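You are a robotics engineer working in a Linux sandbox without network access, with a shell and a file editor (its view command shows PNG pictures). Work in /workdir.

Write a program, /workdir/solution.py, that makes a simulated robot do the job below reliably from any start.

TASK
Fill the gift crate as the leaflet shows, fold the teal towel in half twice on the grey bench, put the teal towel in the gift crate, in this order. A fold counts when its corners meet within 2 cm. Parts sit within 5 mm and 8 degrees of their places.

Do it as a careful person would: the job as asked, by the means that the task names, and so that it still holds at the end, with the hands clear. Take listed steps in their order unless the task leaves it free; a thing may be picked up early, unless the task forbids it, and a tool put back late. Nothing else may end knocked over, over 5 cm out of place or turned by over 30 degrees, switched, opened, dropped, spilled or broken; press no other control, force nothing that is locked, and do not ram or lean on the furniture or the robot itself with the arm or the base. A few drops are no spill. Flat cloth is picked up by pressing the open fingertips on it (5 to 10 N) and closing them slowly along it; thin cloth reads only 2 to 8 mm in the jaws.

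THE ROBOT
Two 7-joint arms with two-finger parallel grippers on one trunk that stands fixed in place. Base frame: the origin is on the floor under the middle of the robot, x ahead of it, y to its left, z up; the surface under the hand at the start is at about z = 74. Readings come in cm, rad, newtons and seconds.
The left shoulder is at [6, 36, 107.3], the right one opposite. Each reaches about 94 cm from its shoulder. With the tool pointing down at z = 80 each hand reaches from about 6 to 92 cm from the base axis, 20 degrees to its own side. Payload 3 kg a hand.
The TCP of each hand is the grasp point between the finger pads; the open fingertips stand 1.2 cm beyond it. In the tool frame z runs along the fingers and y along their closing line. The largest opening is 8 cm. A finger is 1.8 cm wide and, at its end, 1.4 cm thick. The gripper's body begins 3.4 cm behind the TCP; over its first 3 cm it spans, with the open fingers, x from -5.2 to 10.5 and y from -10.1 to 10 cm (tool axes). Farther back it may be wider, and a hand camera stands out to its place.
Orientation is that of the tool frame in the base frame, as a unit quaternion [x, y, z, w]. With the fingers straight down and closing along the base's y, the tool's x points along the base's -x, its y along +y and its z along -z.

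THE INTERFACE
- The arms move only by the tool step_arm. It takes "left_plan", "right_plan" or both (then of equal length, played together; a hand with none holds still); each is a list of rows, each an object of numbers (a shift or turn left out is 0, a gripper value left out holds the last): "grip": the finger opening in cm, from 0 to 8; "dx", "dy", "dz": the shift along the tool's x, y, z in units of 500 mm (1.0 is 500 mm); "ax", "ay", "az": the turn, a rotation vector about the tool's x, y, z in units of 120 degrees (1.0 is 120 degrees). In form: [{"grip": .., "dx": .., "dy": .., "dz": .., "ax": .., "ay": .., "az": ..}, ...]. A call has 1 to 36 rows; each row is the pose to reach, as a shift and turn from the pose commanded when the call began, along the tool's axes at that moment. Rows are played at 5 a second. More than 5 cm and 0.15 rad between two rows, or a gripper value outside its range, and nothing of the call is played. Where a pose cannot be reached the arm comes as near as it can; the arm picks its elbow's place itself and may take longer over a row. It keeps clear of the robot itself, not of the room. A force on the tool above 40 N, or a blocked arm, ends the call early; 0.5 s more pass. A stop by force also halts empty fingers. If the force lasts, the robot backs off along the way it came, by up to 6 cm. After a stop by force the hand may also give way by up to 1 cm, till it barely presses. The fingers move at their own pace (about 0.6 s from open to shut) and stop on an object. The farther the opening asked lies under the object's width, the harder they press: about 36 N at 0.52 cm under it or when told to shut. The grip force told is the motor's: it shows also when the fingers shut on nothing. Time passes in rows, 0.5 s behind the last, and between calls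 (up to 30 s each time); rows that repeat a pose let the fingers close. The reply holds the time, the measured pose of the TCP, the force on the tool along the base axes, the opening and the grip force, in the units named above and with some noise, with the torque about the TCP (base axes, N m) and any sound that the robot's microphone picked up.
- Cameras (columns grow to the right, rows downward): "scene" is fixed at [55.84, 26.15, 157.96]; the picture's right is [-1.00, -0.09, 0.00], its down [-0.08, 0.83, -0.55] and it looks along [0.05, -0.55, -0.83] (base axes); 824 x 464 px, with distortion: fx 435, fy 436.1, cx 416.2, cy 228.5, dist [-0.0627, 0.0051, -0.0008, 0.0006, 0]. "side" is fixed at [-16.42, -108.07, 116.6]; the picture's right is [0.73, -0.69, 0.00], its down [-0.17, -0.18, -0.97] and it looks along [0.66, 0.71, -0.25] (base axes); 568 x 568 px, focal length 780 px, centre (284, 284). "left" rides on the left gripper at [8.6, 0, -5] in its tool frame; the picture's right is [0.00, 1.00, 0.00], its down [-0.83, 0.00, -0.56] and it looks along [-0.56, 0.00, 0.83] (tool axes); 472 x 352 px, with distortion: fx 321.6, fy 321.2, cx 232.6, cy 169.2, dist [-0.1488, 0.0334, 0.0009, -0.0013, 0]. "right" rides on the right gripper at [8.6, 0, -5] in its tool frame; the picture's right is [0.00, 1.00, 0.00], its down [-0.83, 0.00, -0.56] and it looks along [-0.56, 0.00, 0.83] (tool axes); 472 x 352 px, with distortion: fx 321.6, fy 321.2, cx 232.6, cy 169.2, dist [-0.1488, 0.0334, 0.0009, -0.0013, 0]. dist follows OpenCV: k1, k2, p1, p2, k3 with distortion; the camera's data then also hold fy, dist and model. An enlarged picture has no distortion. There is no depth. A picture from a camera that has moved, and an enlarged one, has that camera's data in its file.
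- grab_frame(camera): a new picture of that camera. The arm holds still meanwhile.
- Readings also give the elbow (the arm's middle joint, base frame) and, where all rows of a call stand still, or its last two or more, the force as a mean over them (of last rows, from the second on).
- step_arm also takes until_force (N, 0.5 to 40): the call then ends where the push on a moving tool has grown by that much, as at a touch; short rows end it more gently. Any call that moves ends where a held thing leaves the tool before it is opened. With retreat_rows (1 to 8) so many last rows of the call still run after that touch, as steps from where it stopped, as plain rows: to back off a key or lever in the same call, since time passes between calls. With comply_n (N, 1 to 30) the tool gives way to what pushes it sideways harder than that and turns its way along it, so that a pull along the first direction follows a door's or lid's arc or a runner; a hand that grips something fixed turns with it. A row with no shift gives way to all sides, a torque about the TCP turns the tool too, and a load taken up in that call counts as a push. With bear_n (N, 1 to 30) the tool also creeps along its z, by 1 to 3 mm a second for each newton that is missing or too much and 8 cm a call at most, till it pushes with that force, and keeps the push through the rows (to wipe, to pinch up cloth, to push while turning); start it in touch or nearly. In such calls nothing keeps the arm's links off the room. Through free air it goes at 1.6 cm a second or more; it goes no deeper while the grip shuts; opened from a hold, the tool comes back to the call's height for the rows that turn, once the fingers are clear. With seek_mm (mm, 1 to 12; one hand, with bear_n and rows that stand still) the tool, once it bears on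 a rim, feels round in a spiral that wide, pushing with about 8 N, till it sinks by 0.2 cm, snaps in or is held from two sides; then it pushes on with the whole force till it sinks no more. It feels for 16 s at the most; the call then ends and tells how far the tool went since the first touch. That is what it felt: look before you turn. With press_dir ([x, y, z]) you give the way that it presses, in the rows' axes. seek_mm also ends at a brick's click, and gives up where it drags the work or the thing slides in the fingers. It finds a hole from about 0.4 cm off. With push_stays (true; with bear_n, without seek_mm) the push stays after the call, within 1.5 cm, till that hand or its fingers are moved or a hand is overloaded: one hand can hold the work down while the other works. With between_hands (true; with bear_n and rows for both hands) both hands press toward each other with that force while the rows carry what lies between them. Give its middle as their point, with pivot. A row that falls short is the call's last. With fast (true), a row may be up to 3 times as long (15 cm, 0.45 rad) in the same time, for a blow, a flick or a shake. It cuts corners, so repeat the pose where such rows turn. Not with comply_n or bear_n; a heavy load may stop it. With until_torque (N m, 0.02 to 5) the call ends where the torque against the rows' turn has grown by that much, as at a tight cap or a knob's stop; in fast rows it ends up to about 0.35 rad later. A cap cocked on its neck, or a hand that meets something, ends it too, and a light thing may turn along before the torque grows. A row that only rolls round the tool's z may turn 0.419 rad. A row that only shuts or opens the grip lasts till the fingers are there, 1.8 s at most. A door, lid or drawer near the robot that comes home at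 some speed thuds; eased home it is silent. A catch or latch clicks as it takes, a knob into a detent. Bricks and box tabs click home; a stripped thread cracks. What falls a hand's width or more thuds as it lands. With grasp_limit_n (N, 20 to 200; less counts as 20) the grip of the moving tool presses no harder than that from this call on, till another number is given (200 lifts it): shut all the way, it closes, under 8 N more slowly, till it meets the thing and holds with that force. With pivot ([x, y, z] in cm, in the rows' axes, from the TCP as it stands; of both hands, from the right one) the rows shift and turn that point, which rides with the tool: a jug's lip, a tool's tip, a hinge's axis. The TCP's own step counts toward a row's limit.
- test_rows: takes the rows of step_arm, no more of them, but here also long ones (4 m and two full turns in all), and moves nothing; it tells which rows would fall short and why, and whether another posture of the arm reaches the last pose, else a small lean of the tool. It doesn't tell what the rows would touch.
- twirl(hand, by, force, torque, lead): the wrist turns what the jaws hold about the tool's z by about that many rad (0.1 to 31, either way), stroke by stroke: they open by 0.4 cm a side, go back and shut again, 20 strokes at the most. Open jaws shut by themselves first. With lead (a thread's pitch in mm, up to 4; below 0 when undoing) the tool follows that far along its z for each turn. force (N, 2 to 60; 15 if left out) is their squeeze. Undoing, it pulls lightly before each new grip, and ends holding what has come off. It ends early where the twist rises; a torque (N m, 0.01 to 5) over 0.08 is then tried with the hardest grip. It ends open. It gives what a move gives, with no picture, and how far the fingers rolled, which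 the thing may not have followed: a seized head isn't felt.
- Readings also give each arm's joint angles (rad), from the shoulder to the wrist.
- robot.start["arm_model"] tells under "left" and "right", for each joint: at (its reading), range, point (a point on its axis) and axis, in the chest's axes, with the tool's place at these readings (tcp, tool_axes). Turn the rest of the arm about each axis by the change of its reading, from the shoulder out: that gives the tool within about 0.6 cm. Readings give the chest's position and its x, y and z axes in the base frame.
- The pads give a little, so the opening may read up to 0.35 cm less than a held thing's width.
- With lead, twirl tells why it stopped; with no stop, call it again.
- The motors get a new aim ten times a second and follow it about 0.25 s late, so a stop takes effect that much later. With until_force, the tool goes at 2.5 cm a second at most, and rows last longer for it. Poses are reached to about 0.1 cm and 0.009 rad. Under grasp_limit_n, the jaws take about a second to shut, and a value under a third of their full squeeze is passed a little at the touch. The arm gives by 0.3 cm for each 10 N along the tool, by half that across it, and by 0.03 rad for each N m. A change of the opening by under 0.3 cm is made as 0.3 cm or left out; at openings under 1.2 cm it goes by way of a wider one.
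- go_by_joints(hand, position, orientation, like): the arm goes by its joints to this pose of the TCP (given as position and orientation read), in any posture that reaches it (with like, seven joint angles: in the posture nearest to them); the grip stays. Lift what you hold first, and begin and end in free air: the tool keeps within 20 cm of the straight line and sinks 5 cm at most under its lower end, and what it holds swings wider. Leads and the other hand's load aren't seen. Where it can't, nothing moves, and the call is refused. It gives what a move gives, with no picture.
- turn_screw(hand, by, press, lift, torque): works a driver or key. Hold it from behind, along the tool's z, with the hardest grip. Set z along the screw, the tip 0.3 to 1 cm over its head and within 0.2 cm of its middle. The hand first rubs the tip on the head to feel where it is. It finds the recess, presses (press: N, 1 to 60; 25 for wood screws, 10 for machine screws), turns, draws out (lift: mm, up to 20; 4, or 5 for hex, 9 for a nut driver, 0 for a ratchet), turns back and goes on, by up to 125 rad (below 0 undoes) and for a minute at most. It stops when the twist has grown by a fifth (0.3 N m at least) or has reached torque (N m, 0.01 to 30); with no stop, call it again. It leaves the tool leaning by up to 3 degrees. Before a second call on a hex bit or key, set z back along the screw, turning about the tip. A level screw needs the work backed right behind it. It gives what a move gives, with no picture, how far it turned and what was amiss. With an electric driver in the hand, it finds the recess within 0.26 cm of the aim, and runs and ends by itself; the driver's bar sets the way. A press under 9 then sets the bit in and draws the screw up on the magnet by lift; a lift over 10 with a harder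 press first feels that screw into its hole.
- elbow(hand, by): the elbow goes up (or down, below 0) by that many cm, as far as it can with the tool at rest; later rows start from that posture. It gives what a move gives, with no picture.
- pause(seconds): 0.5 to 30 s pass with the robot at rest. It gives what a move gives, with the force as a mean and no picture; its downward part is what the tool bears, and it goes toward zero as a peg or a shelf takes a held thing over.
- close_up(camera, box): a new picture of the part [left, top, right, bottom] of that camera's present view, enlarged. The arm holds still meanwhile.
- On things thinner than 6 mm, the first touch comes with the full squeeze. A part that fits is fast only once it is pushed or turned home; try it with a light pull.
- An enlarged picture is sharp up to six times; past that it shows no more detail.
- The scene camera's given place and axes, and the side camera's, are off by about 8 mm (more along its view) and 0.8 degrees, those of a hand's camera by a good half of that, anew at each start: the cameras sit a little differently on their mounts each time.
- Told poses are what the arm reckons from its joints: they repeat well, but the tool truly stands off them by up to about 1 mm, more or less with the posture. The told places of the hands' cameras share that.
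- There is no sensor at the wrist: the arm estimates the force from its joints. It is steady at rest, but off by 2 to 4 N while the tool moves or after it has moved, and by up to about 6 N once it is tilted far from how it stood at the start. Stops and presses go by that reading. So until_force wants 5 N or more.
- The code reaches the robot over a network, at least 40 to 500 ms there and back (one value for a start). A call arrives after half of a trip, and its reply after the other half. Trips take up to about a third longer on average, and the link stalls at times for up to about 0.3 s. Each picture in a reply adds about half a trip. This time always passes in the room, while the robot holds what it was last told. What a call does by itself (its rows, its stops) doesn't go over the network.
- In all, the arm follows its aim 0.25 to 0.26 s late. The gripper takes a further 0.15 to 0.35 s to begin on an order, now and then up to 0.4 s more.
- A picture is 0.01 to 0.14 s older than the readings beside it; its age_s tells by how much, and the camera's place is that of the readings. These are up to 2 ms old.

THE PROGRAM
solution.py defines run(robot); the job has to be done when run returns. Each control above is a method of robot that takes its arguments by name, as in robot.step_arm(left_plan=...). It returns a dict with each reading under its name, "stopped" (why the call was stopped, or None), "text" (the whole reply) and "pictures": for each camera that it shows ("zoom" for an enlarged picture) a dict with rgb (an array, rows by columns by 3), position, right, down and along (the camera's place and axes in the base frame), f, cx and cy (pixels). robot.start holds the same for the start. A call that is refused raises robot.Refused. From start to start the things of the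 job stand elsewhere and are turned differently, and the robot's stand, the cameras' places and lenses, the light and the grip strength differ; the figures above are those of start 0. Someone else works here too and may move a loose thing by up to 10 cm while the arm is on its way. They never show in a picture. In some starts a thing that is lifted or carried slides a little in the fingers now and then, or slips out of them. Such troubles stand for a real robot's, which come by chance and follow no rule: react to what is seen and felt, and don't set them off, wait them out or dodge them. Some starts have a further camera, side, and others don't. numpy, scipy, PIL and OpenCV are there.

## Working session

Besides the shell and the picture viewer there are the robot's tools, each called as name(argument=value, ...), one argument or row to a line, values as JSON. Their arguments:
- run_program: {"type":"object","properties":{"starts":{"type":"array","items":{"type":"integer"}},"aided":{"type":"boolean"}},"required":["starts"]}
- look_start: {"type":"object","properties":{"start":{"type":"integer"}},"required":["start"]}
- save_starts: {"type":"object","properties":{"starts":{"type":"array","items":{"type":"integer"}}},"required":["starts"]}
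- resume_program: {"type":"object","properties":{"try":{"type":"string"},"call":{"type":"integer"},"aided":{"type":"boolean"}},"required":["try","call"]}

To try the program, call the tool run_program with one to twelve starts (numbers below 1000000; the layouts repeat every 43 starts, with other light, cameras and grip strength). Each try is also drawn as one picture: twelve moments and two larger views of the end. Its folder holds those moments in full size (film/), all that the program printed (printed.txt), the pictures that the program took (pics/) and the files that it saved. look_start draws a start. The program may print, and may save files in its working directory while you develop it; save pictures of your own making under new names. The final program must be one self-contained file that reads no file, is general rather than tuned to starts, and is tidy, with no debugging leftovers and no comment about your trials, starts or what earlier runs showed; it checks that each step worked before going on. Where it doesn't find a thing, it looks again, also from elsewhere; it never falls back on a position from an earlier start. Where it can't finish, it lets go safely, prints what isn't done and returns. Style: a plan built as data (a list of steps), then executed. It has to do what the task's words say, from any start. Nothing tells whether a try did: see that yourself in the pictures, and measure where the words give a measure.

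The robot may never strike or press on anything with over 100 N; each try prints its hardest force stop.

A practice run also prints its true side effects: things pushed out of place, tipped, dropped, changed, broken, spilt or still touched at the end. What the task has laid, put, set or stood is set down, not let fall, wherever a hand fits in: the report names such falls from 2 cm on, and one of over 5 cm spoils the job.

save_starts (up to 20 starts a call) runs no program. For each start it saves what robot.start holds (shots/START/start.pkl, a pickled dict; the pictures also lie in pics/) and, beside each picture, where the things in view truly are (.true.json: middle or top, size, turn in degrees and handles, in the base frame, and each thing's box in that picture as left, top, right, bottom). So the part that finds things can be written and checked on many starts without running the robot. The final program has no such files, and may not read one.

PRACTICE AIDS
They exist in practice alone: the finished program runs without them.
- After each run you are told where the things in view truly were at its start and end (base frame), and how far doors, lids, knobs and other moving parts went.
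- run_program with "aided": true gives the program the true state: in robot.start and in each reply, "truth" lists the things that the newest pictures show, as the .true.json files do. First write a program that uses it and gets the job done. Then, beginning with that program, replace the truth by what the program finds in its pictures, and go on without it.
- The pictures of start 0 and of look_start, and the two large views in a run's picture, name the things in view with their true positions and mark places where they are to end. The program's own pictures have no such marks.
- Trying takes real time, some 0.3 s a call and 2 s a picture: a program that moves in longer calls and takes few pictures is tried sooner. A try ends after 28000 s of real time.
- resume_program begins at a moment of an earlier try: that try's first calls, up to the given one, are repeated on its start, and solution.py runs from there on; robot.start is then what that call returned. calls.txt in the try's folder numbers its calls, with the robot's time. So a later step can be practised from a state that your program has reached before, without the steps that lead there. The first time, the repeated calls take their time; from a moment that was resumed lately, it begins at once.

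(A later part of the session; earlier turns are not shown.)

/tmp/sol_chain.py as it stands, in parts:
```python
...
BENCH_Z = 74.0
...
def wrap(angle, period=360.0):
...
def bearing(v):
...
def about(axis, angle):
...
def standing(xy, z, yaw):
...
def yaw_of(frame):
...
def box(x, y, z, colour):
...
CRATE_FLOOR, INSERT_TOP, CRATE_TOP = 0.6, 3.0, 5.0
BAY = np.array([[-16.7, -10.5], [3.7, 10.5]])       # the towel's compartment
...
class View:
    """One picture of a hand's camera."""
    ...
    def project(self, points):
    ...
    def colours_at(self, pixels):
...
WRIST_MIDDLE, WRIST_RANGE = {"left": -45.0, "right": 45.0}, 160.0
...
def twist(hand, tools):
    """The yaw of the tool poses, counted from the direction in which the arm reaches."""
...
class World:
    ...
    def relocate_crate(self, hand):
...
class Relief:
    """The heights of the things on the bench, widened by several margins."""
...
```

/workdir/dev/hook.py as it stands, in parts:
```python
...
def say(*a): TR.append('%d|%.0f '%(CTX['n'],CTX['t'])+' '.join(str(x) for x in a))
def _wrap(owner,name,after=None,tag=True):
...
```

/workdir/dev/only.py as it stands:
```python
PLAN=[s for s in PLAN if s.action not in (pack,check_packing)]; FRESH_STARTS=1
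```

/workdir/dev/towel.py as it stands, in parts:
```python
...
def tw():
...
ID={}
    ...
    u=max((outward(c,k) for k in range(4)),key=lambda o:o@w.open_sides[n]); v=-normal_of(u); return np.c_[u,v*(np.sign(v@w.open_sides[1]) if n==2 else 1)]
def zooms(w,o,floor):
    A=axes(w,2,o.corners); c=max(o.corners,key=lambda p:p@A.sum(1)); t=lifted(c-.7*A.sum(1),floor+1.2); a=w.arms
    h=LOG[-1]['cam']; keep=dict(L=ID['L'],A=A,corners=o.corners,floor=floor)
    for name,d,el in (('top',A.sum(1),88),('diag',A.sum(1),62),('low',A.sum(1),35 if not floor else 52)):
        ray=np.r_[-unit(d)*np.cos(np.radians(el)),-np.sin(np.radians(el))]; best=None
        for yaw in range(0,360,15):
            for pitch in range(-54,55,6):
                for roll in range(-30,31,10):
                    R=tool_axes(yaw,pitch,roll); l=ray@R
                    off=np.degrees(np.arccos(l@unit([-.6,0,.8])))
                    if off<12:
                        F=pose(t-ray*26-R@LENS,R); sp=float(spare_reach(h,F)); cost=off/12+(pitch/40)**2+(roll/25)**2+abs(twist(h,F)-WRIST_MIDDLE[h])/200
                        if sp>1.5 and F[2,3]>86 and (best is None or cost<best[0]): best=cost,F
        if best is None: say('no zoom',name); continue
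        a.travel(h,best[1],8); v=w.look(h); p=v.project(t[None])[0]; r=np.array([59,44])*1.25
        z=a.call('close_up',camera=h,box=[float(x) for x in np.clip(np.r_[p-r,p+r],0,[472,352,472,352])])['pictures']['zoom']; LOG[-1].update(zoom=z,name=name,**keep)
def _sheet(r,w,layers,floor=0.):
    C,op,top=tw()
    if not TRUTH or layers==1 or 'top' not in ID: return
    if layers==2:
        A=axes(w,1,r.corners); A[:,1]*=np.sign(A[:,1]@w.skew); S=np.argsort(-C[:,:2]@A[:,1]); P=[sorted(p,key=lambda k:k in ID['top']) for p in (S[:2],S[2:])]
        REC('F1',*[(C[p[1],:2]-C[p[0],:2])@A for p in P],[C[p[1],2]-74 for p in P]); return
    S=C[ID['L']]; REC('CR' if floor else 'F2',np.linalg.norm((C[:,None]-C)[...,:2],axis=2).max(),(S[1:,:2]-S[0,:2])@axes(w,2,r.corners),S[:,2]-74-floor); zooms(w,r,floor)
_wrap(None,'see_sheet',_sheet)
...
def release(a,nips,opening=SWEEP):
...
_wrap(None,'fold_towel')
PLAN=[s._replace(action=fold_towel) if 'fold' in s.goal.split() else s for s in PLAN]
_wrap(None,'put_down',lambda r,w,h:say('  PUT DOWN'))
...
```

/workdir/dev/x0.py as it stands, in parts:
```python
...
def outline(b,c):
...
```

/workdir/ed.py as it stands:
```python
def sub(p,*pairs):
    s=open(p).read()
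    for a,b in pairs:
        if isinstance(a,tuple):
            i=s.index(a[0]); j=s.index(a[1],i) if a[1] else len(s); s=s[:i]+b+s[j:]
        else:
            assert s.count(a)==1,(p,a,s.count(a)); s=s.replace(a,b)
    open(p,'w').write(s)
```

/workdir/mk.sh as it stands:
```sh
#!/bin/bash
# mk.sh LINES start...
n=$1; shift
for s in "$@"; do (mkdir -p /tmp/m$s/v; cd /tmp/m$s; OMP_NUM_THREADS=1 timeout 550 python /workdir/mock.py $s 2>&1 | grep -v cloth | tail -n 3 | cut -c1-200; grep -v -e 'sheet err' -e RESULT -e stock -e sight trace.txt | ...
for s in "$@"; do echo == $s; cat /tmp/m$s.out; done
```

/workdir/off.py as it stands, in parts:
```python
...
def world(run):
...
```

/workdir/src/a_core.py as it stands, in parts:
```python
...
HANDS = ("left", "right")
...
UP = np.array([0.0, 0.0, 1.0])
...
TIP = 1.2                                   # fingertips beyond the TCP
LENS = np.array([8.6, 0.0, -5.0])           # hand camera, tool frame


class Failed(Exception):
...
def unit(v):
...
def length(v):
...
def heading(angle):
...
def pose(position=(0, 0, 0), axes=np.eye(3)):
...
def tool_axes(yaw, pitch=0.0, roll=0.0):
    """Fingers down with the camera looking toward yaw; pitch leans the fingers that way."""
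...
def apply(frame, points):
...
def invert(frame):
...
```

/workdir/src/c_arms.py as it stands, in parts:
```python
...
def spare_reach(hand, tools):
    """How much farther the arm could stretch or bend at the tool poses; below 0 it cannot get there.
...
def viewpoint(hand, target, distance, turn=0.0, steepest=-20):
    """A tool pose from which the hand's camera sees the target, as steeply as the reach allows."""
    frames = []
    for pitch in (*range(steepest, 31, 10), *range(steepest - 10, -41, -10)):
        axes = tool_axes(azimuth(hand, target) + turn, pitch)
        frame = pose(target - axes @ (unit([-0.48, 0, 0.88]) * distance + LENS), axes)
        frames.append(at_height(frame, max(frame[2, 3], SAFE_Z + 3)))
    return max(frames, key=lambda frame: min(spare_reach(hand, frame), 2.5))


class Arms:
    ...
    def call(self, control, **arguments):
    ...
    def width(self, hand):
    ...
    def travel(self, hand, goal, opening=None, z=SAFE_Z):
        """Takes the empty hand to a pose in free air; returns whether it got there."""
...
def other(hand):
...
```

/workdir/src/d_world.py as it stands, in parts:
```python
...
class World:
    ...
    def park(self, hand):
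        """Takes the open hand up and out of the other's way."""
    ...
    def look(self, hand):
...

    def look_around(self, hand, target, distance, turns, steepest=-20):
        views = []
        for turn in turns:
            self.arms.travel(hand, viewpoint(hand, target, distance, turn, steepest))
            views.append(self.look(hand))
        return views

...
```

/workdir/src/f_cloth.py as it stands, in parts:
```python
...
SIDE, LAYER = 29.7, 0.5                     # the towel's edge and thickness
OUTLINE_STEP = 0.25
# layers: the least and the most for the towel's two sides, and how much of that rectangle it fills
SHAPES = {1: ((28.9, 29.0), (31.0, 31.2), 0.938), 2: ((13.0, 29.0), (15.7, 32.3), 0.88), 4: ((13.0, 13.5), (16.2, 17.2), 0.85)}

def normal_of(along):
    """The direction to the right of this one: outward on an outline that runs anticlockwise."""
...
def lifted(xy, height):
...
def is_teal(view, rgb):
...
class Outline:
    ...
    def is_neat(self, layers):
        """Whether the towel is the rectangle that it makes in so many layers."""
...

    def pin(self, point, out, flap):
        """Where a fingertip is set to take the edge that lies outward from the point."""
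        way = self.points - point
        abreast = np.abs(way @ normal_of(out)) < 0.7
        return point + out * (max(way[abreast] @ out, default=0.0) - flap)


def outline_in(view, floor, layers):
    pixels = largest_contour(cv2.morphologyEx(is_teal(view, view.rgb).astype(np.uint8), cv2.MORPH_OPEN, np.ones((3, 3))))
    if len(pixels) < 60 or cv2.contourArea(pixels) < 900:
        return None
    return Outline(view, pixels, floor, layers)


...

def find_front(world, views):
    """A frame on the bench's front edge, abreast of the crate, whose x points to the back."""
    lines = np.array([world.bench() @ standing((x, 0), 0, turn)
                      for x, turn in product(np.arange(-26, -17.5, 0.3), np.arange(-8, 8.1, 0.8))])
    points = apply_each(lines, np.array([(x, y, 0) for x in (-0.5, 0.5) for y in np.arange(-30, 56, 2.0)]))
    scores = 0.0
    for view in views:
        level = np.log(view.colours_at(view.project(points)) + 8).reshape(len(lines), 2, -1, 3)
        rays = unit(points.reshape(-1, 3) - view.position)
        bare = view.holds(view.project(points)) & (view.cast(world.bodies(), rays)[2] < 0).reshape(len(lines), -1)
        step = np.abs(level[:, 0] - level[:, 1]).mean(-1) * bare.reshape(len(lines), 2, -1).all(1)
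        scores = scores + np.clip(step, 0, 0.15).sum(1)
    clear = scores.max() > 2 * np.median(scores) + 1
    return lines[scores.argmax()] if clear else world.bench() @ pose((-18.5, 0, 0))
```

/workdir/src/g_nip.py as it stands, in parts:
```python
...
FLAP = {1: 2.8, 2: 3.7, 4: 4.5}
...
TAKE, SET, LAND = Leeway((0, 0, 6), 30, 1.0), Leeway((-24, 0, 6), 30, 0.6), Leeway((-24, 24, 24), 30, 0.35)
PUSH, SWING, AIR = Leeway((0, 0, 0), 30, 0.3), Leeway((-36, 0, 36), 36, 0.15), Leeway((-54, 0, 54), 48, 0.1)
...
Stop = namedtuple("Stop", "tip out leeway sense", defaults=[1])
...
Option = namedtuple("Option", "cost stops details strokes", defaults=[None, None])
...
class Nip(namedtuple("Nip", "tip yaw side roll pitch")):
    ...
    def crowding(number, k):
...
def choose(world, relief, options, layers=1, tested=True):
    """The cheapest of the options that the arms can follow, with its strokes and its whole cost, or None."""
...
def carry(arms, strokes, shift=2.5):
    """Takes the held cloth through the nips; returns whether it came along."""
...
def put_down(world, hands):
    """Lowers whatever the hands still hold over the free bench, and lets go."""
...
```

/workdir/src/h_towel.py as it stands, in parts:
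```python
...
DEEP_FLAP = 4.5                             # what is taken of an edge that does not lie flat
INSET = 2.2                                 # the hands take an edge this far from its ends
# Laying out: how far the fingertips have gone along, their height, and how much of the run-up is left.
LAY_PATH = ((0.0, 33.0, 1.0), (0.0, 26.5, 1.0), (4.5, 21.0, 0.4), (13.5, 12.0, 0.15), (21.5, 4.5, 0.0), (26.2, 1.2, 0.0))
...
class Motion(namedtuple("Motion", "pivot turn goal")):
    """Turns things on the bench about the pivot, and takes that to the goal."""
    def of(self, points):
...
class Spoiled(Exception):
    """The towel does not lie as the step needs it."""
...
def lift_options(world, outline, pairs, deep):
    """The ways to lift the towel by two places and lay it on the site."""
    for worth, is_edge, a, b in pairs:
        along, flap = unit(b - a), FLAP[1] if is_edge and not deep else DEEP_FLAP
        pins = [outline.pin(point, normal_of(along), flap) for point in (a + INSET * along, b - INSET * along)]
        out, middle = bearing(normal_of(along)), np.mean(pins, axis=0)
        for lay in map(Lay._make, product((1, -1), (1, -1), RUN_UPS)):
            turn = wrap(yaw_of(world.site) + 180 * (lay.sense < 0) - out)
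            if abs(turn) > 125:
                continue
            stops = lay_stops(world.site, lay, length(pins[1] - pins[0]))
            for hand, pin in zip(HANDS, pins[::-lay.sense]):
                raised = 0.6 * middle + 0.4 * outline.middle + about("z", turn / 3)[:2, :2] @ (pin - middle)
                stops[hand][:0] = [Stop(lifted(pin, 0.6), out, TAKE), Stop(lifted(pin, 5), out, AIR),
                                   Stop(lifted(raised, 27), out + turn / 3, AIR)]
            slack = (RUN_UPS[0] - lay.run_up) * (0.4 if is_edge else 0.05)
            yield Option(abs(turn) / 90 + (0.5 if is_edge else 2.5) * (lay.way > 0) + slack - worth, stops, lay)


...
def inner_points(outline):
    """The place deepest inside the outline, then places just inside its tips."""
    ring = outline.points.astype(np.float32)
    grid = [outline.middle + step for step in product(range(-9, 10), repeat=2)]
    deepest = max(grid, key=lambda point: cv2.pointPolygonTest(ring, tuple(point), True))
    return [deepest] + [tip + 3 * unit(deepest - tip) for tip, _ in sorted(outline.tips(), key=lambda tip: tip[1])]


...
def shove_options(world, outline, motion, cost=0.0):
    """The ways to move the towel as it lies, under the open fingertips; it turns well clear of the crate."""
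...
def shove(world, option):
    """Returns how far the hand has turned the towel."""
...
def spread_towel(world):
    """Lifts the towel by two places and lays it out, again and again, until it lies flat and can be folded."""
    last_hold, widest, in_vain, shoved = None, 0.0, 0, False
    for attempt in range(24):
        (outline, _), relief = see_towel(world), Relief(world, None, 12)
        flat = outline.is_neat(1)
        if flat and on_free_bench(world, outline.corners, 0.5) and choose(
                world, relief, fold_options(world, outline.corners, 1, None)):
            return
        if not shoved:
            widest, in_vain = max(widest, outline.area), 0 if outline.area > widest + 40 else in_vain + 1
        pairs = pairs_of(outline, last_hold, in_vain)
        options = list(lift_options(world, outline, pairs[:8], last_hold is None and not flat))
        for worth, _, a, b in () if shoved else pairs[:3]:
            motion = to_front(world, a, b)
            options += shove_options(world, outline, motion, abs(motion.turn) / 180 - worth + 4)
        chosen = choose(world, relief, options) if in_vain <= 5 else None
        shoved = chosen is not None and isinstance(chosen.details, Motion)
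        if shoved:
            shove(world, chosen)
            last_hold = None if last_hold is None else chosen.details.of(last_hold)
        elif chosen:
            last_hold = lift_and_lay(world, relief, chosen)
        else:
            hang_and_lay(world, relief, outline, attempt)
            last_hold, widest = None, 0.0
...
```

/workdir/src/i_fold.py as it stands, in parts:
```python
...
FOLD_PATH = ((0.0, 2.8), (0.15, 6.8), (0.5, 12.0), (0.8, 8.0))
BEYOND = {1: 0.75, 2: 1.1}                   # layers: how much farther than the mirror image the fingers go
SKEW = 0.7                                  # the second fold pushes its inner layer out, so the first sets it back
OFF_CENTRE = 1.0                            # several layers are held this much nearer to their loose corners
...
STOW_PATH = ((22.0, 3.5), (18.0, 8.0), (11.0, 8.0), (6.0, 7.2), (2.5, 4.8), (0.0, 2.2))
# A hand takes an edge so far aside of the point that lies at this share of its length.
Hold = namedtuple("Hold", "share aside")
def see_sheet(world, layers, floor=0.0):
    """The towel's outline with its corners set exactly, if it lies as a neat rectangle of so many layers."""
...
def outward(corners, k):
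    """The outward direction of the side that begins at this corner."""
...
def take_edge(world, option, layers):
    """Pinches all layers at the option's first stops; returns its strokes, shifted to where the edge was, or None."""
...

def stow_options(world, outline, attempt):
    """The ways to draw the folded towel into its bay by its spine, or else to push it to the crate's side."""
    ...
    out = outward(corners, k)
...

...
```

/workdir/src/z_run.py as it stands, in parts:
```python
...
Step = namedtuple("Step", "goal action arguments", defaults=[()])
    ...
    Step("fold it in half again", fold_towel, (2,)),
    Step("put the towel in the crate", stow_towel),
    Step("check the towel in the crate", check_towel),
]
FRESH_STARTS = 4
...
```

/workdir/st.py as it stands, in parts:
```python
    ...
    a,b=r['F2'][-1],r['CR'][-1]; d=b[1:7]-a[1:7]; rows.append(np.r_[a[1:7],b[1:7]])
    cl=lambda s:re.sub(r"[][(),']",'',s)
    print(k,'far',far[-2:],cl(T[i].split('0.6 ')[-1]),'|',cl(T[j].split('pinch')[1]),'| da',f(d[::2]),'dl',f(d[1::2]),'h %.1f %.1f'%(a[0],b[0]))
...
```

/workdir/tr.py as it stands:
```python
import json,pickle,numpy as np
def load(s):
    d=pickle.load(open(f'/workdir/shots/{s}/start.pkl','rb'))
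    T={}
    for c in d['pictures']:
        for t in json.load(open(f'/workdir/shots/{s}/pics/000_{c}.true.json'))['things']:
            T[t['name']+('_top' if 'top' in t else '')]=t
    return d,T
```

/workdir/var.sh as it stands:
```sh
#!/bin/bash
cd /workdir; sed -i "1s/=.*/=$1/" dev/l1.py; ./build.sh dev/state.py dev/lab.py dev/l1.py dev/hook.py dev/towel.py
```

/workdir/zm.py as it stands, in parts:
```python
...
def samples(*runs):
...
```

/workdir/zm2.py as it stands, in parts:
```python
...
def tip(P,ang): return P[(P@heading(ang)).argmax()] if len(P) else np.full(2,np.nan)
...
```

```bash
cd /workdir && python tv.py 071_start59,071_start68,071_start73 6 190 18 19 20 && cp v/a.png v/b.png && python tv.py 071_start51 6 190 22 23 24 && python mont.py v/c.png 1 1 v/b.png v/a.png; grep -h -A1 "chose.*'r'" runs/071*/trace.txt | grep -B1 -e pinch -e STOP | grep -v '^--' | cut -d' ' -f2- | sed "s/[][(),']//g; s/stopped in.*//; s/left/l/g; s/right/r/g" | paste - - | grep -v far | awk '{print $3,$4,$5,"|",$7,$12,$16,$17,$18,$19,$24,$25}' | sort | column -c 170
```

```text
bash: column: command not found
```

View /workdir/v/c.png

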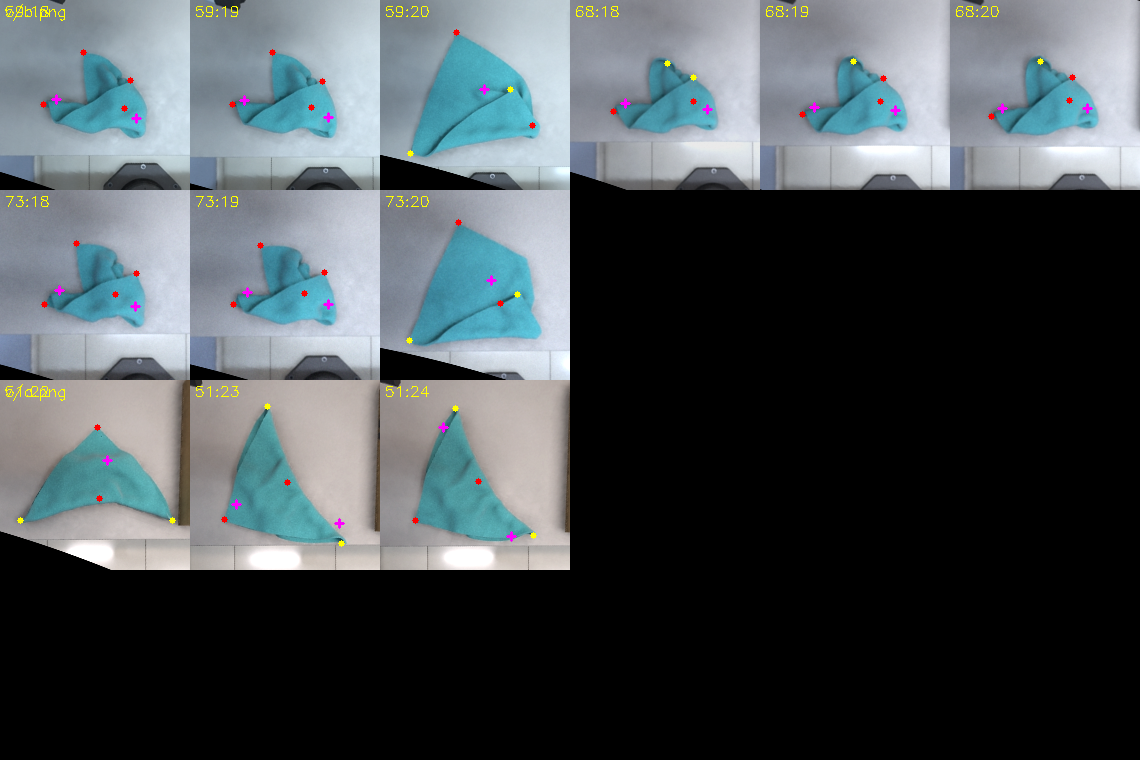

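```bash
cd /workdir && cp -r src bak/src10
cat > /tmp/e.py <<'E'
from ed import sub
sub('src/f_cloth.py',
(('    def pin(self, point, out, flap):','def outline_in'),'''    def depth(self, point):
        """How far inside the outline the point lies."""
        return cv2.pointPolygonTest(self.points.astype(np.float32), tuple(point), True)

    def pin(self, tip, along, out, flaps):
        """Where a fingertip is set to take the edge beside the tip, far enough along it to rest on the cloth."""
        way, places = self.points - tip, []
        for inset, flap in product(INSET + np.arange(3), flaps):
            abreast = np.abs(way @ along - inset) < 0.7
            places.append(tip + inset * along + out * (max(way[abreast] @ out, default=0.0) - flap))
        return max(places, key=lambda place: min(self.depth(place - 0.7 * out), 0.3))


'''),
('OUTLINE_STEP = 0.25\n','OUTLINE_STEP = 0.25\nINSET = 2.2                                 # the hands take an edge this far from its ends\n'),
('def find_front(world, views):','''def enlarged_view(world, relief, target, way, slope):
    """An enlarged view of the target that looks along the bearing and so steeply down, or None if no hand gets there."""
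    ray = np.append(heading(way) * np.cos(np.radians(slope)), -np.sin(np.radians(slope)))
    axes = np.array([tool_axes(*turns) for turns in product(range(0, 360, 10), range(-36, 43, 6), (-12, 0, 12))])
    axes = axes[axes @ SIGHT @ ray > np.cos(np.radians(16))]
    tools = np.array([pose(target - 25 * ray - turned @ LENS, turned) for turned in axes])
    usable = np.isfinite(relief.crowding(pose(-3 * UP) @ tools, 8))
    usable &= apply(invert(world.front), tools[:, :3, 3] - 20 * axes[:, :, 2])[:, 1] < 62
    for hand in HANDS:
        easy = tools[usable & (spare_reach(hand, tools) > 2)]
        if len(easy):
            world.park(other(hand))
            if world.arms.travel(hand, max(easy, key=lambda tool: -tool[2, 2] + tool[:3, :3] @ SIGHT @ ray), 8):
                return world.look_closely(hand, target, 6.5)
    return None


def corner_tips(view, corner, height, by_colour):
    """The outermost places near the corner, a frame whose x and y point outward, of what is seen at this height.

    By colour that is the whole towel; otherwise it is the topmost layer, as far as the first edge.
    """
    grid = np.stack(np.meshgrid(*[np.arange(-6, 1.5, 0.045)] * 2, [height]), -1)[:, :, 0]
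    rgb = view.colours_at(view.project(apply(corner, grid)))
    smooth = cv2.GaussianBlur(np.log(rgb + 8), (0, 0), 1.0)
    steepness = np.sqrt((np.array(np.gradient(smooth, axis=(0, 1))) ** 2).sum(0).mean(-1))
    mask = is_teal(view, rgb) & (by_colour or steepness < max(0.014, 3 * np.median(steepness[:50, :50])))
    labels = cv2.connectedComponents(cv2.morphologyEx(mask.astype(np.uint8), cv2.MORPH_OPEN, np.ones((4, 4))), None, 4)[1]
    places = grid[labels == np.bincount(labels[:25, :25].ravel(), minlength=2)[1:].argmax() + 1][:, :2]
    return places


def find_front(world, views):'''))
sub('src/h_towel.py',
('INSET = 2.2                                 # the hands take an edge this far from its ends\n',''),
('''        along, flap = unit(b - a), FLAP[1] if is_edge and not deep else DEEP_FLAP
        pins = [outline.pin(point, normal_of(along), flap) for point in (a + INSET * along, b - INSET * along)]
''','''        along, flaps = unit(b - a), np.linspace(FLAP[1] if is_edge and not deep else DEEP_FLAP, FLAP[1], 3)
        pins = [outline.pin(tip, inward, normal_of(along), flaps) for tip, inward in ((a, along), (b, -along))]
'''),
('''    ring = outline.points.astype(np.float32)
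    grid = [outline.middle + step for step in product(range(-9, 10), repeat=2)]
    deepest = max(grid, key=lambda point: cv2.pointPolygonTest(ring, tuple(point), True))
''','''    deepest = max((outline.middle + step for step in product(range(-9, 10), repeat=2)), key=outline.depth)
'''))
sub('src/a_core.py',('# hand camera, tool frame\n','# hand camera, tool frame\nSIGHT = np.array([-0.48, 0.0, 0.877])       # where it sees best\n'))
sub('src/c_arms.py',('unit([-0.48, 0, 0.88]) * distance','SIGHT * distance'))
sub('src/d_world.py',('    def look_around(','''    def look_closely(self, hand, target, radius):
        view = self.look(hand)
        middle, half = view.project(target[None])[0], radius / length(target - view.position) * view.focal * (1, 0.75)
        corners = np.clip([middle - half, middle + half], 0, view.size)
        picture = self.arms.call("close_up", camera=hand, box=corners.ravel().tolist())["pictures"]["zoom"]
        return View(picture, view.camera, view.tool, self.arms.width(hand))

    def look_around('''))
sub('src/f_cloth.py',(('def corner_tips(','def find_front'),'''def region_at(view, corner, height, top_only):
    """The places near a corner, in its frame, that the towel seems to cover if it lies at this height.

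    The top layer alone reaches as far as the first edge that is seen.
    """
    grid = np.stack(np.meshgrid(*[np.arange(-6, 1.5, 0.045)] * 2, [height]), -1)[:, :, 0]
    rgb = view.colours_at(view.project(apply(corner, grid)))
    mask = is_teal(view, rgb)
    if top_only:
        slopes = np.gradient(cv2.GaussianBlur(np.log(rgb + 8), (0, 0), 1.0), axis=(0, 1))
        steepness = np.hypot(*slopes).mean(-1)
        mask &= steepness < max(0.014, 3 * np.median(steepness[:50, :50]))
    labels = cv2.connectedComponents(cv2.morphologyEx(mask.astype(np.uint8), cv2.MORPH_OPEN, np.ones((4, 4))), None, 4)[1]
    inmost = np.bincount(labels[:25, :25].ravel(), minlength=2)[1:].argmax() + 1
    return set(map(tuple, grid[labels == inmost, :2]))


def corner_spread(steep, low_views, corner):
    """How far apart the tips of the top layer, of the layers that stand out and of the bottom layer are seen to lie."""
    top, whole = region_at(steep, corner, 2.45, True), region_at(steep, corner, 0.75, False)
    bottom = whole.intersection(*(region_at(view, corner, 0.1, False) for view in low_views))
    if not (top and bottom):
        return np.inf
    tips = np.array([max(region, key=heading(way).dot) for region, way in ((top, 45), (whole, 20), (whole, 70), (bottom, 45))])
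    return np.linalg.norm(tips[:, None] - tips, axis=-1).max()


'''))
E
python /tmp/e.py && ./build.sh && cat > zm3.py <<'E'
from zm import *
for d in samples(*sys.argv[1:]):
    A=d['A']; c=max(d['corners'],key=lambda p:p@A.sum(1)); F=np.eye(4); F[:2,:2]=A; F[:3,3]=lifted(c,d['floor']); T=(d['C'][:,:2]-c)@A
    low=[d['low']] if 'low' in d and not d['floor'] else []
    tp=lambda R,a:np.array(max(R,key=heading(a).dot))
    top,wh=region_at(d['diag'],F,2.45,True),region_at(d['diag'],F,.75,False)
    print(d['name'],'CR' if d['floor'] else '  ','h %.1f est %.1f'%(np.linalg.norm(T[:,None]-T,axis=2).max(),corner_spread(d['diag'],low,F)),tp(top,45)-T[3],*[tp(wh,a)-tp(T,a) for a in (20,70)])
E
python zm3.py 071
```

```text
44/36    h 2.4 est 2.5 [-0.45874705 -0.13987765] [-0.29122272 -0.19019255] [-0.38122272 -0.10019255]
44/41 CR h 1.9 est 1.6 [-0.45729165 -0.31171055] [-0.40514258 -0.48015636] [-0.45014258 -0.39015636]
45/36    h 2.3 est 2.2 [-0.4584452 -0.1495762] [-0.14097825 -0.09459798] [-0.18597825 -0.04959798]
45/41 CR h 2.4 est 0.7 [-0.44545311 -0.07366267] [-0.56664362 -0.36241692] [-0.74664362 -0.22741692]
51/48    h 1.1 est 0.5 [0.49336011 1.06258892] [-0.28335138 -0.28529352] [-0.32835138 -0.24029352]
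51/51    h 1.1 est 1.0 [-0.16346977 -0.14181237] [-0.00293564 -0.74623847] [-0.31793564 -0.16123847]
51/56 CR h 0.9 est 0.9 [-0.19237559 -0.39851817] [-0.4276086  -0.29691978] [-0.4276086  -0.29691978]
55/37    h 1.4 est 1.4 [-0.16907936  0.08184739] [-0.18202106  0.38075915] [-0.06221212  0.19195815]
55/42 CR h 1.2 est 0.7 [-0.15349693 -0.05394178] [-0.60637281 -0.30741151] [-0.60637281 -0.30741151]
56/37    h 1.7 est 1.1 [-0.34765811 -0.01515874] [-0.40067714 -0.0474807 ] [-0.40067714 -0.0474807 ]
56/42 CR h 1.9 est 1.3 [ 0.04083762 -0.03629076] [-0.07744603 -0.28205215] [-0.07744603 -0.28205215]
59/39    h 1.7 est 1.2 [-0.33427354 -0.21795637] [-0.18771147 -0.28781439] [-0.23271147 -0.24281439]
59/44 CR h 1.6 est 1.0 [-0.35856982 -0.03385026] [-0.46644606 -0.14552918] [-0.46644606 -0.14552918]
62/37    h 1.4 est 1.4 [-0.18524136 -0.03178286] [-0.12264447 -0.1316497 ] [-1.15764447  0.4533503 ]
62/42 CR h 3.3 est 3.3 [0.03756361 0.1969674 ] [-0.27926144 -0.32284958] [-0.59243639 -0.2530326 ]
63/56    h 1.1 est 0.7 [-0.16676519 -0.33717612] [-0.15151745 -0.246687  ] [-0.15151745 -0.246687  ]
63/61 CR h 1.1 est 0.5 [-0.23381178 -0.34341379] [-1.00229278  0.55864261] [-0.50384006 -0.40132869]
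68/40    h 1.5 est 1.6 [-0.41780439 -0.12879592] [-0.1776814  -0.10683641] [-0.1776814  -0.10683641]
68/43    h 1.4 est 1.5 [-0.22950585 -0.21983252] [ 0.081066  -0.4076178] [-0.053934  -0.3176178]
68/48 CR h 1.4 est 1.3 [-0.32077327 -0.03454105] [-0.24913407 -0.2558086 ] [-0.24913407 -0.2558086 ]
72/47    h 1.5 est 1.0 [ 0.10190508 -0.11626896] [-0.07203575 -0.18513104] [-0.07203575 -0.18513104]
72/51    h 1.7 est 0.9 [ 0.12610858 -0.09872722] [-0.0430345  -0.21481738] [-0.0880345  -0.16981738]
72/56 CR h 1.7 est 0.5 [ 0.01634132 -0.08259385] [-0.22010937 -0.28668069] [-0.26510937 -0.24168069]
73/39    h 1.5 est 1.1 [-0.26532168 -0.10055157] [ 0.00335898 -0.11306742] [-0.08664102 -0.02306742]
73/44 CR h 2.0 est 1.3 [-0.34623762 -0.27288935] [-0.20737657 -0.22800645] [ 0.77876238 -0.81288935]
81/40    h 1.7 est 1.1 [-0.88227996 -0.01568567] [ 0.07174165 -0.68158615] [-0.28825835 -0.14158615]
81/45 CR h 2.4 est 0.6 [-0.12974913 -0.24251569] [-1.02178431  0.9134976 ] [-0.36614495 -0.46495698]
```

```bash
cd /workdir && cat > /tmp/e.py <<'E'
from ed import sub
sub('src/f_cloth.py',(('def corner_spread(','def find_front'),'''def corner_spread(corner, upright, steep, *low_views):
    """How far apart the tips of the top layer, of the layers that stand out and of the bottom layer are seen to lie."""
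    top, whole = region_at(steep, corner, 2.7, True), region_at(upright or steep, corner, 1.3, False)
    bottom = whole.intersection(*(region_at(view, corner, 0.1, False) for view in low_views if view))
    if not (top and bottom):
        return np.inf
    tips = np.array([max(region, key=heading(way).dot) for region, way in ((top, 45), (whole, 20), (whole, 70), (bottom, 45))])
    return np.linalg.norm(tips[:, None] - tips, axis=-1).max()


'''),
('''def enlarged_view(world, relief, target, way, slope):
    """An enlarged view of the target that looks along the bearing and so steeply down, or None if no hand gets there."""
    ray = np.append(heading(way) * np.cos(np.radians(slope)), -np.sin(np.radians(slope)))
''','''def view_along(world, relief, target, way, slope):
    """An enlarged view of the target that looks along the bearing and so steeply down, or None if no hand gets there."""
    ray = np.append(heading(way) * np.cos(np.radians(slope)), -np.sin(np.radians(slope)))
'''),
('''            if world.arms.travel(hand, max(easy, key=lambda tool: -tool[2, 2] + tool[:3, :3] @ SIGHT @ ray), 8):
''','''            ease = easy[:, :3, :3] @ SIGHT @ ray - easy[:, 2, 2] - np.abs(twist(hand, easy) - WRIST_MIDDLE[hand]) / 2000
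            if world.arms.travel(hand, easy[ease.argmax()], 8):
'''),
('def find_front(world, views):','''def enlarged_view(world, relief, target, way, slopes):
    """The first view that can be had of the target at one of the slopes, from about this bearing."""
    views = (view_along(world, relief, target, way + aside, slope) for slope, aside in product(slopes, (0, 20, -20)))
    return next(filter(None, views), None)


def find_front(world, views):'''))
sub('src/h_towel.py',("if in_vain <= 5 else None","if in_vain <= 5 and not outline.is_neat(4) else None"))
sub('src/i_fold.py',
("BEYOND = {1: 0.75, 2: 1.1}                   #","BEYOND = {1: 0.35, 2: 1.1}                  #"),("SKEW = 0.7 ","SKEW = 0.85"),
("# A hand takes an edge so far","""# How far apart the loose corners may be seen to lie on the bench, where they have yet to stand the carrying, and in the crate.
MOST_SPREAD = {0.0: 1.75, CRATE_FLOOR: 2.0}
# A hand takes an edge so far"""),
(('def stow_options(',None),'''def check_corners(world, floor=0.0):
    """Measures from close by how well the four loose corners meet."""
    corners, relief = see_sheet(world, 4, floor).corners, Relief(world, None, 12)
    sides = [max((outward(corners, k) for k in range(4)), key=side.dot) for side in world.open_sides.values()]
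    way = bearing(-sides[0] - sides[1])
    corner = standing(max(corners, key=(sides[0] + sides[1]).dot), BENCH_Z + floor, way + 135)
    looks = [(way, (88, 78)), (way, (63, 70, 55))] + [(way + aside, (27, 35, 45)) for aside in (-35, 35) if not floor]
    views = [enlarged_view(world, relief, apply(corner, (-1.6, -1.6, 1.2)), *look) for look in looks]
    if any(views[:2]):
        spread = corner_spread(corner, views[0], views[1] or views[0], *views[2:])
        if spread > MOST_SPREAD[floor]:
            raise Spoiled(f"the towel's corners lie {spread:.1f} cm apart")


def to_bay(world, corners):
    """The number of the folded towel's spine, the bearing at which it enters the bay, and the motion that takes it there."""
    k = min(range(4), key=lambda k: outward(corners, k) @ world.open_sides[2])
    way = yaw_of(world.crate.pose) + (90 if world.crate.pose[:2, 0] @ world.front[:2, 0] < 0 else -90)
    bay = apply(world.crate.pose, (*BAY.mean(0), 0))[:2] - 0.4 * heading(way)
    return k, way, Motion(corners.mean(0), wrap(way - bearing(outward(corners, k))), bay)


def line_up_towel(world):
    """Pushes the folded towel to the crate's side with its spine foremost, since a long pull would fan its layers out."""
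    world.park(other(world.packer))
    world.relocate_crate(world.packer)
    for _ in range(4):
        outline = see_sheet(world, 4)
        _, way, (centre, turn, bay) = to_bay(world, outline.corners)
        goal = bay - np.clip((bay - centre) @ heading(way), 23, 29) * heading(way)
        if length(goal - centre) < 3 and abs(turn) < 8:
            return
        options = [option for share, cost in ((1.0, 0), (0.5, 4))
                   for option in shove_options(world, outline, Motion(centre, share * turn, goal), cost)]
        pushing = choose(world, Relief(world, None, 12), options, 4)
        if pushing is None:
            return
        turning = about("z", shove(world, pushing))[:2, :2]
        world.open_sides = {fold: turning @ side for fold, side in world.open_sides.items()}


def stow_options(world, corners):
    """The ways to draw the folded towel into its bay by its spine."""
    k, way, motion = to_bay(world, corners)
    out = outward(corners, k)
    aside = OFF_CENTRE * np.sign(world.open_sides[1] @ normal_of(out)) * normal_of(out)
    pin = (corners[k] + corners[(k + 1) % 4]) / 2 - FLAP[4] * out + aside
    stops = [Stop(lifted(pin, 1.5), bearing(out), TAKE), Stop(lifted(pin, 3.5), bearing(out), SET)]
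    stops += [Stop(lifted(motion.of(pin) - back * heading(way), CRATE_FLOOR + z), way, SWING if back else SET)
              for back, z in STOW_PATH]
    return [Option(0.0, {hand: stops}) for hand in HANDS if abs(motion.turn) < 40]


def stow_towel(world):
    """Carries the folded towel into the crate."""
    arms = world.arms
    world.park(other(world.packer))
    world.relocate_crate(world.packer)
    for _ in range(4):
        stowing = choose(world, Relief(world, None, 12), stow_options(world, see_sheet(world, 4).corners), 4)
        if stowing is None:
            raise Spoiled("the folded towel cannot be taken where it lies")
        strokes = take_edge(world, stowing, 4)
        if strokes is None:
            continue
        (hand, raising), (_, lowering) = *strokes.items(), *stowing.strokes.items()
        if not (carry(arms, {hand: raising[1:2] + lowering[2:3]}, 1.5) and carry(arms, {hand: lowering[3:]}, 1.3)):
            put_down(world, [hand])
            raise Spoiled("the towel slipped on the way")
        release(arms, {hand: lowering[-1]}, FLAP[4])
        world.towel_spot = apply(world.crate.pose, (*BAY.mean(0), 0))[:2]
        return
    raise Spoiled("the folded towel cannot be taken")


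def check_towel(world):
    corners = see_sheet(world, 4, CRATE_FLOOR).corners
    inside = apply(invert(world.crate.pose), [lifted(corner, 0) for corner in corners])[:, :2]
    if (inside < BAY[0] - 0.5).any() or (inside > BAY[1] + 0.5).any():
        raise Spoiled("the towel does not lie inside the crate")


'''))
sub('src/z_run.py',('''    Step("put the towel in the crate", stow_towel),
    Step("check the towel in the crate", check_towel),
''','''    Step("push the towel to the crate's side", line_up_towel),
    Step("check that its corners meet", check_corners),
    Step("put the towel in the crate", stow_towel),
    Step("check that it lies inside", check_towel),
    Step("check that its corners still meet", check_corners, (CRATE_FLOOR,)),
'''))
sub('dev/towel.py',(('def zooms(w,o,floor):','def _sheet'),'''def _spread(r,corner,*views):
    C=tw()[0]; h=np.linalg.norm((C[:,None]-C)[...,:2],axis=2).max(); say('SPREAD est %.2f true %.2f'%(r,h),'CR'*bool(corner[2,3]>74.1),[v is not None for v in views].count(False) or '','LOG',len(LOG)-1)
    LOG[-1].update(zooms=[v and (v.picture,v.tool,v.camera.mount.copy(),v.camera.grey) for v in views],corner=corner,L=ID.get('L'))
_wrap(None,'corner_spread',_spread)
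'''),('; zooms(w,r,floor)',''),
("if 'fold' in s.goal.split() else s for s in PLAN]","if s.action.__name__=='fold_towel' else s for s in PLAN]\ndef _noisy(f):\n    def g(*a):\n        try: return f(*a)\n        except Spoiled as e: say('SPOILED',e); raise\n    g.__name__=f.__name__; return g\nPLAN=[s._replace(action=_noisy(s.action)) if s.action.__name__ in ('fold_towel','new','check_corners','stow_towel','check_towel','line_up_towel') else s for s in PLAN]"))
E
python /tmp/e.py; cat > dev/redo.py <<'E'
# force one redo: on the bench or in the crate
def _forced(f):
    def g(w,*a):
        f(w,*a)
        if not ID.get('forced') and bool(a)==(int(abs(w.crate.pose[0,3])*10)%3==0): ID['forced']=1; say('FORCED'); raise Spoiled('forced')
    return g
PLAN=[s._replace(action=_forced(s.action)) if s.action.__name__=='check_corners' else s for s in PLAN]; FRESH_STARTS=2
E
./build.sh dev/hook.py dev/towel.py dev/only.py dev/redo.py && ./mk.sh 60 0 17 | cut -c1-110 | grep -v -e q3 -e elbow | tail -n 75
```

```text
   return world.look_closely(hand, target, 6.5)
          ~~~~~~~~~~~~~~~~~~^^^^^^^^^^^^^^^^^^^
 File "/workdir/solution.py", line 981, in look_closely
   picture = self.arms.call("close_up", camera=hand, box=corners.ravel().tolist())["pictures"]["zoom"]
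             ~~~~~~~~~~~~~~^^^^^^^^^^^^^^^^^^^^^^^^^^^^^^^^^^^^^^^^^^^^^^^^^^^^^^^
 File "/workdir/solution.py", line 2499, in new
   try: r=old(*a,**k)
          ~~~^^^^^^^^
 File "/workdir/solution.py", line 786, in call
   reply = getattr(self.robot, control)(**arguments)
           ~~~~~~~^^^^^^^^^^^^^^^^^^^^^
== 17
AttributeError: 'Mock' object has no attribute 'close_up'

calls 187 pics 36 50s
  SHORT []
  SHORT []
see L1 area 190 [13.84 22.75] gap 8.0 
site [18. 34.] -0 front [ 56.32 -19.58] 1.5 [True, True]
see L1 area 190 [13.86 22.64] gap 7.8 
chose -10.8 shove [('l', -1, 0, 0, 276)] 
  SHOVED 142/142 [-19.25   4.99]
see L1 area 191 [13.86 22.84] gap 7.8 
chose -10.2 (-1, -1, 1.0) [('l', -1, 18, 0, 181), ('r', 1, 24, 0, 181)] 
pinch [('left', 0.5, 76.97, 0, 0, -75), ('right', 0.5, 76.97, 0, 0, 54)]
stretch 17.7 25.0
see L1 area 642 [22.04 29.71] gap 0.4 
chose -17.4 shove [('l', 1, 0, 0, -44)] 
  SHOVED -180/-180 [-18.68  -0.49]
see L1 area 641 [22.02 29.69] gap 0.4 
chose -17.0 (-1, -1, 1.0) [('l', -1, 18, 0, 181), ('r', 1, 24, 0, 181)] 
pinch [('left', 0.5, 76.97, 0, 0, -78), ('right', 0.5, 76.97, 0, 0, 58)]
stretch 24.9 25.0
see L1 area 868 [29.71 29.71] gap 0.3 
chose 5.1 far 2 [('l', -1, 24, 0, 1), ('r', 1, 6, 12, 1)] drag 12
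see L1 area 867 [29.68 29.71] gap 0.4 
chose 5.1 far 1 [('l', -1, 24, 0, 1), ('r', 1, 12, 12, 1)] drag 12
pinch [('left', 0.5, 75.87, 0, 0, -78), ('right', 0.5, 75.87, 0, 0, 56)]
  unseen edge LOG 27
drift -0.05
see L2 area 398 [13.74 29.67] gap 0.4 
chose 1.7 far -89 [('l', 1, 6, 0, -88)] drag 0
pinch [('left', 0.9, 76.22, 0, 0, 11)]
drift -0.13
  RELOCATED crate
see L4 area 191 [13.09 15.01] gap 0.3 
chose 0.2 shove [('l', 1, 0, 0, -43)] 
  SHOVED -179/-179 [-3.72 -0.2 ]
see L4 area 197 [13.33 15.07] gap 0.3 
see L4 area 197 [13.42 15.08] gap 0.3 
Traceback (most recent call last):
 File "/workdir/solution.py", line 2547, in run
   try: _run(robot)
        ~~~~^^^^^^^
 File "/workdir/solution.py", line 2478, in run
   PLAN[number].action(world, *PLAN[number].arguments)
   ~~~~~~~~~~~~~~~~~~~^^^^^^^^^^^^^^^^^^^^^^^^^^^^^^^^
 File "/workdir/solution.py", line 2635, in g
   f(w,*a)
   ~^^^^^^
 File "/workdir/solution.py", line 2618, in g
   try: return f(*a)
               ~^^^^
 File "/workdir/solution.py", line 2378, in check_corners
   views = [enlarged_view(world, relief, apply(corner, (-1.6, -1.6, 1.2)), *look) for look in looks]
            ~~~~~~~~~~~~~^^^^^^^^^^^^^^^^^^^^^^^^^^^^^^^^^^^^^^^^^^^^^^^^^^^^^^^^
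 File "/workdir/solution.py", line 1739, in enlarged_view
   return next(filter(None, views), None)
 File "/workdir/solution.py", line 1738, in <genexpr>
   views = (view_along(world, relief, target, way + aside, slope) for slope, aside in product(slopes, (0, 20, 
            ~~~~~~~~~~^^^^^^^^^^^^^^^^^^^^^^^^^^^^^^^^^^^^^^^^^^^
 File "/workdir/solution.py", line 1705, in view_along
   return world.look_closely(hand, target, 6.5)
          ~~~~~~~~~~~~~~~~~~^^^^^^^^^^^^^^^^^^^
 File "/workdir/solution.py", line 981, in look_closely
```

```bash
cd /workdir && grep -n "def grab_frame" -A14 mock.py | cut -c1-220
```

```text
75:    def grab_frame(s,camera):
76-        g=s.P[camera]; R=g[:3,:3]; p={k:s.pic0[k] for k in('f','fy','cx','cy','dist')}
77-        p.update(position=apply(g,LENS),right=R[:,1],down=R@unit([-.83,0,-.56]),along=R@unit([-.56,0,.83]),rgb=np.full((352,472,3),128,np.uint8))
78-        v=View(p,Camera(),g,s.W[camera]); px=np.stack(np.meshgrid(np.arange(472),np.arange(352)),-1).reshape(-1,2); rays=v.rays(px); B=list(s.B.values())
79-        d,c,o=cast(B+[make_hand(s.W[camera],g,.01)],v.position,rays); im=np.zeros((len(c),3))
80-        for n in np.unique(c): im[c==n]=COL[n]
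81-        X=v.position+rays*d[:,None]
82-        for i,b in enumerate(B):
83-            m=np.flatnonzero(o==i); L=apply(invert(b.pose),X[m])
84-            if not len(m): continue
85-            im[m]*=(.8+.2*(b.distance(X[m]+UP*.05)>.03))[:,None]
86-            for r in b.rims:
87-                q=np.abs(L-r.centre); ins=((np.hypot(q[:,0],q[:,1])<r.half[0]) if r.round else (q[:,:2]<r.half[:2]).all(1))&(q[:,2]<.3); im[m[ins]]*=.7
88-            if b.name in SEAM: im[m[L[:,2]>b.height-SEAM[b.name]]]+=12
89-            elif b.name in PARTS and not b.round: im[m[(L[:,2]>b.height*.55)&(L[:,2]<b.height*.9)&(np.sin(L[:,1]*9)>.5)&(abs(L[:,1])<2.2)]]*=.4
```

```bash
cd /workdir && python - <<'E'
from ed import sub
sub('mock.py',("    def grab_frame(s,camera):\n        g=s.P[camera]; R=g[:3,:3]; p={k:s.pic0[k] for k in('f','fy','cx','cy','dist')}\n",
"""    def close_up(s,camera,box):
        k=472/(box[2]-box[0]); r=s.grab_frame(camera,dict(f=s.pic0['f']*k,fy=s.pic0['f']*k,cx=(s.pic0['cx']-box[0])*k,cy=(s.pic0['cy']-box[1])*k,dist=np.zeros(5))); r['pictures']={'zoom':r['pictures'][camera]}; return r
    def grab_frame(s,camera,p=None):
        g=s.P[camera]; R=g[:3,:3]; p=p or {k:s.pic0[k] for k in('f','fy','cx','cy','dist')}
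"""))
E
./mk.sh 200 0 17 | cut -c1-110 | grep -e == -e SPREAD -e SPOIL -e FORCED -e Error -e calls -e Stopped -e hung -e "see L4"
```

```text
== 0
Stopped: the towel does not come flat. Not done: spread the towel; fold the towel in half; fold it in half aga
calls 582 pics 65 64s
see L4 area 196 [13.37 15.05] gap 0.2 
see L4 area 196 [13.38 15.02] gap 0.3 
see L4 area 196 [13.39 15.03] gap 0.3 
SPREAD est 2.13 true 0.00   LOG 36
SPOILED the towel's corners lie 2.1 cm apart
  hung
  hung
  hung
  hung
  hung
  hung
  hung
  hung
  hung
  hung
  hung
  hung
  hung
  hung
  hung
  hung
  hung
  hung
  hung
  hung
  hung
  hung
  hung
  hung
== 17
Stopped: the towel does not come flat. Not done: spread the towel; fold the towel in half; fold it in half aga
calls 608 pics 67 74s
see L4 area 191 [13.09 15.01] gap 0.3 
see L4 area 197 [13.33 15.07] gap 0.3 
see L4 area 197 [13.42 15.08] gap 0.3 
SPREAD est 2.29 true 0.00   LOG 38
SPOILED the towel's corners lie 2.3 cm apart
  hung
  hung
  hung
  hung
  hung
  hung
  hung
  hung
  hung
  hung
  hung
  hung
  hung
  hung
  hung
  hung
  hung
  hung
  hung
  hung
  hung
  hung
  hung
  hung
```

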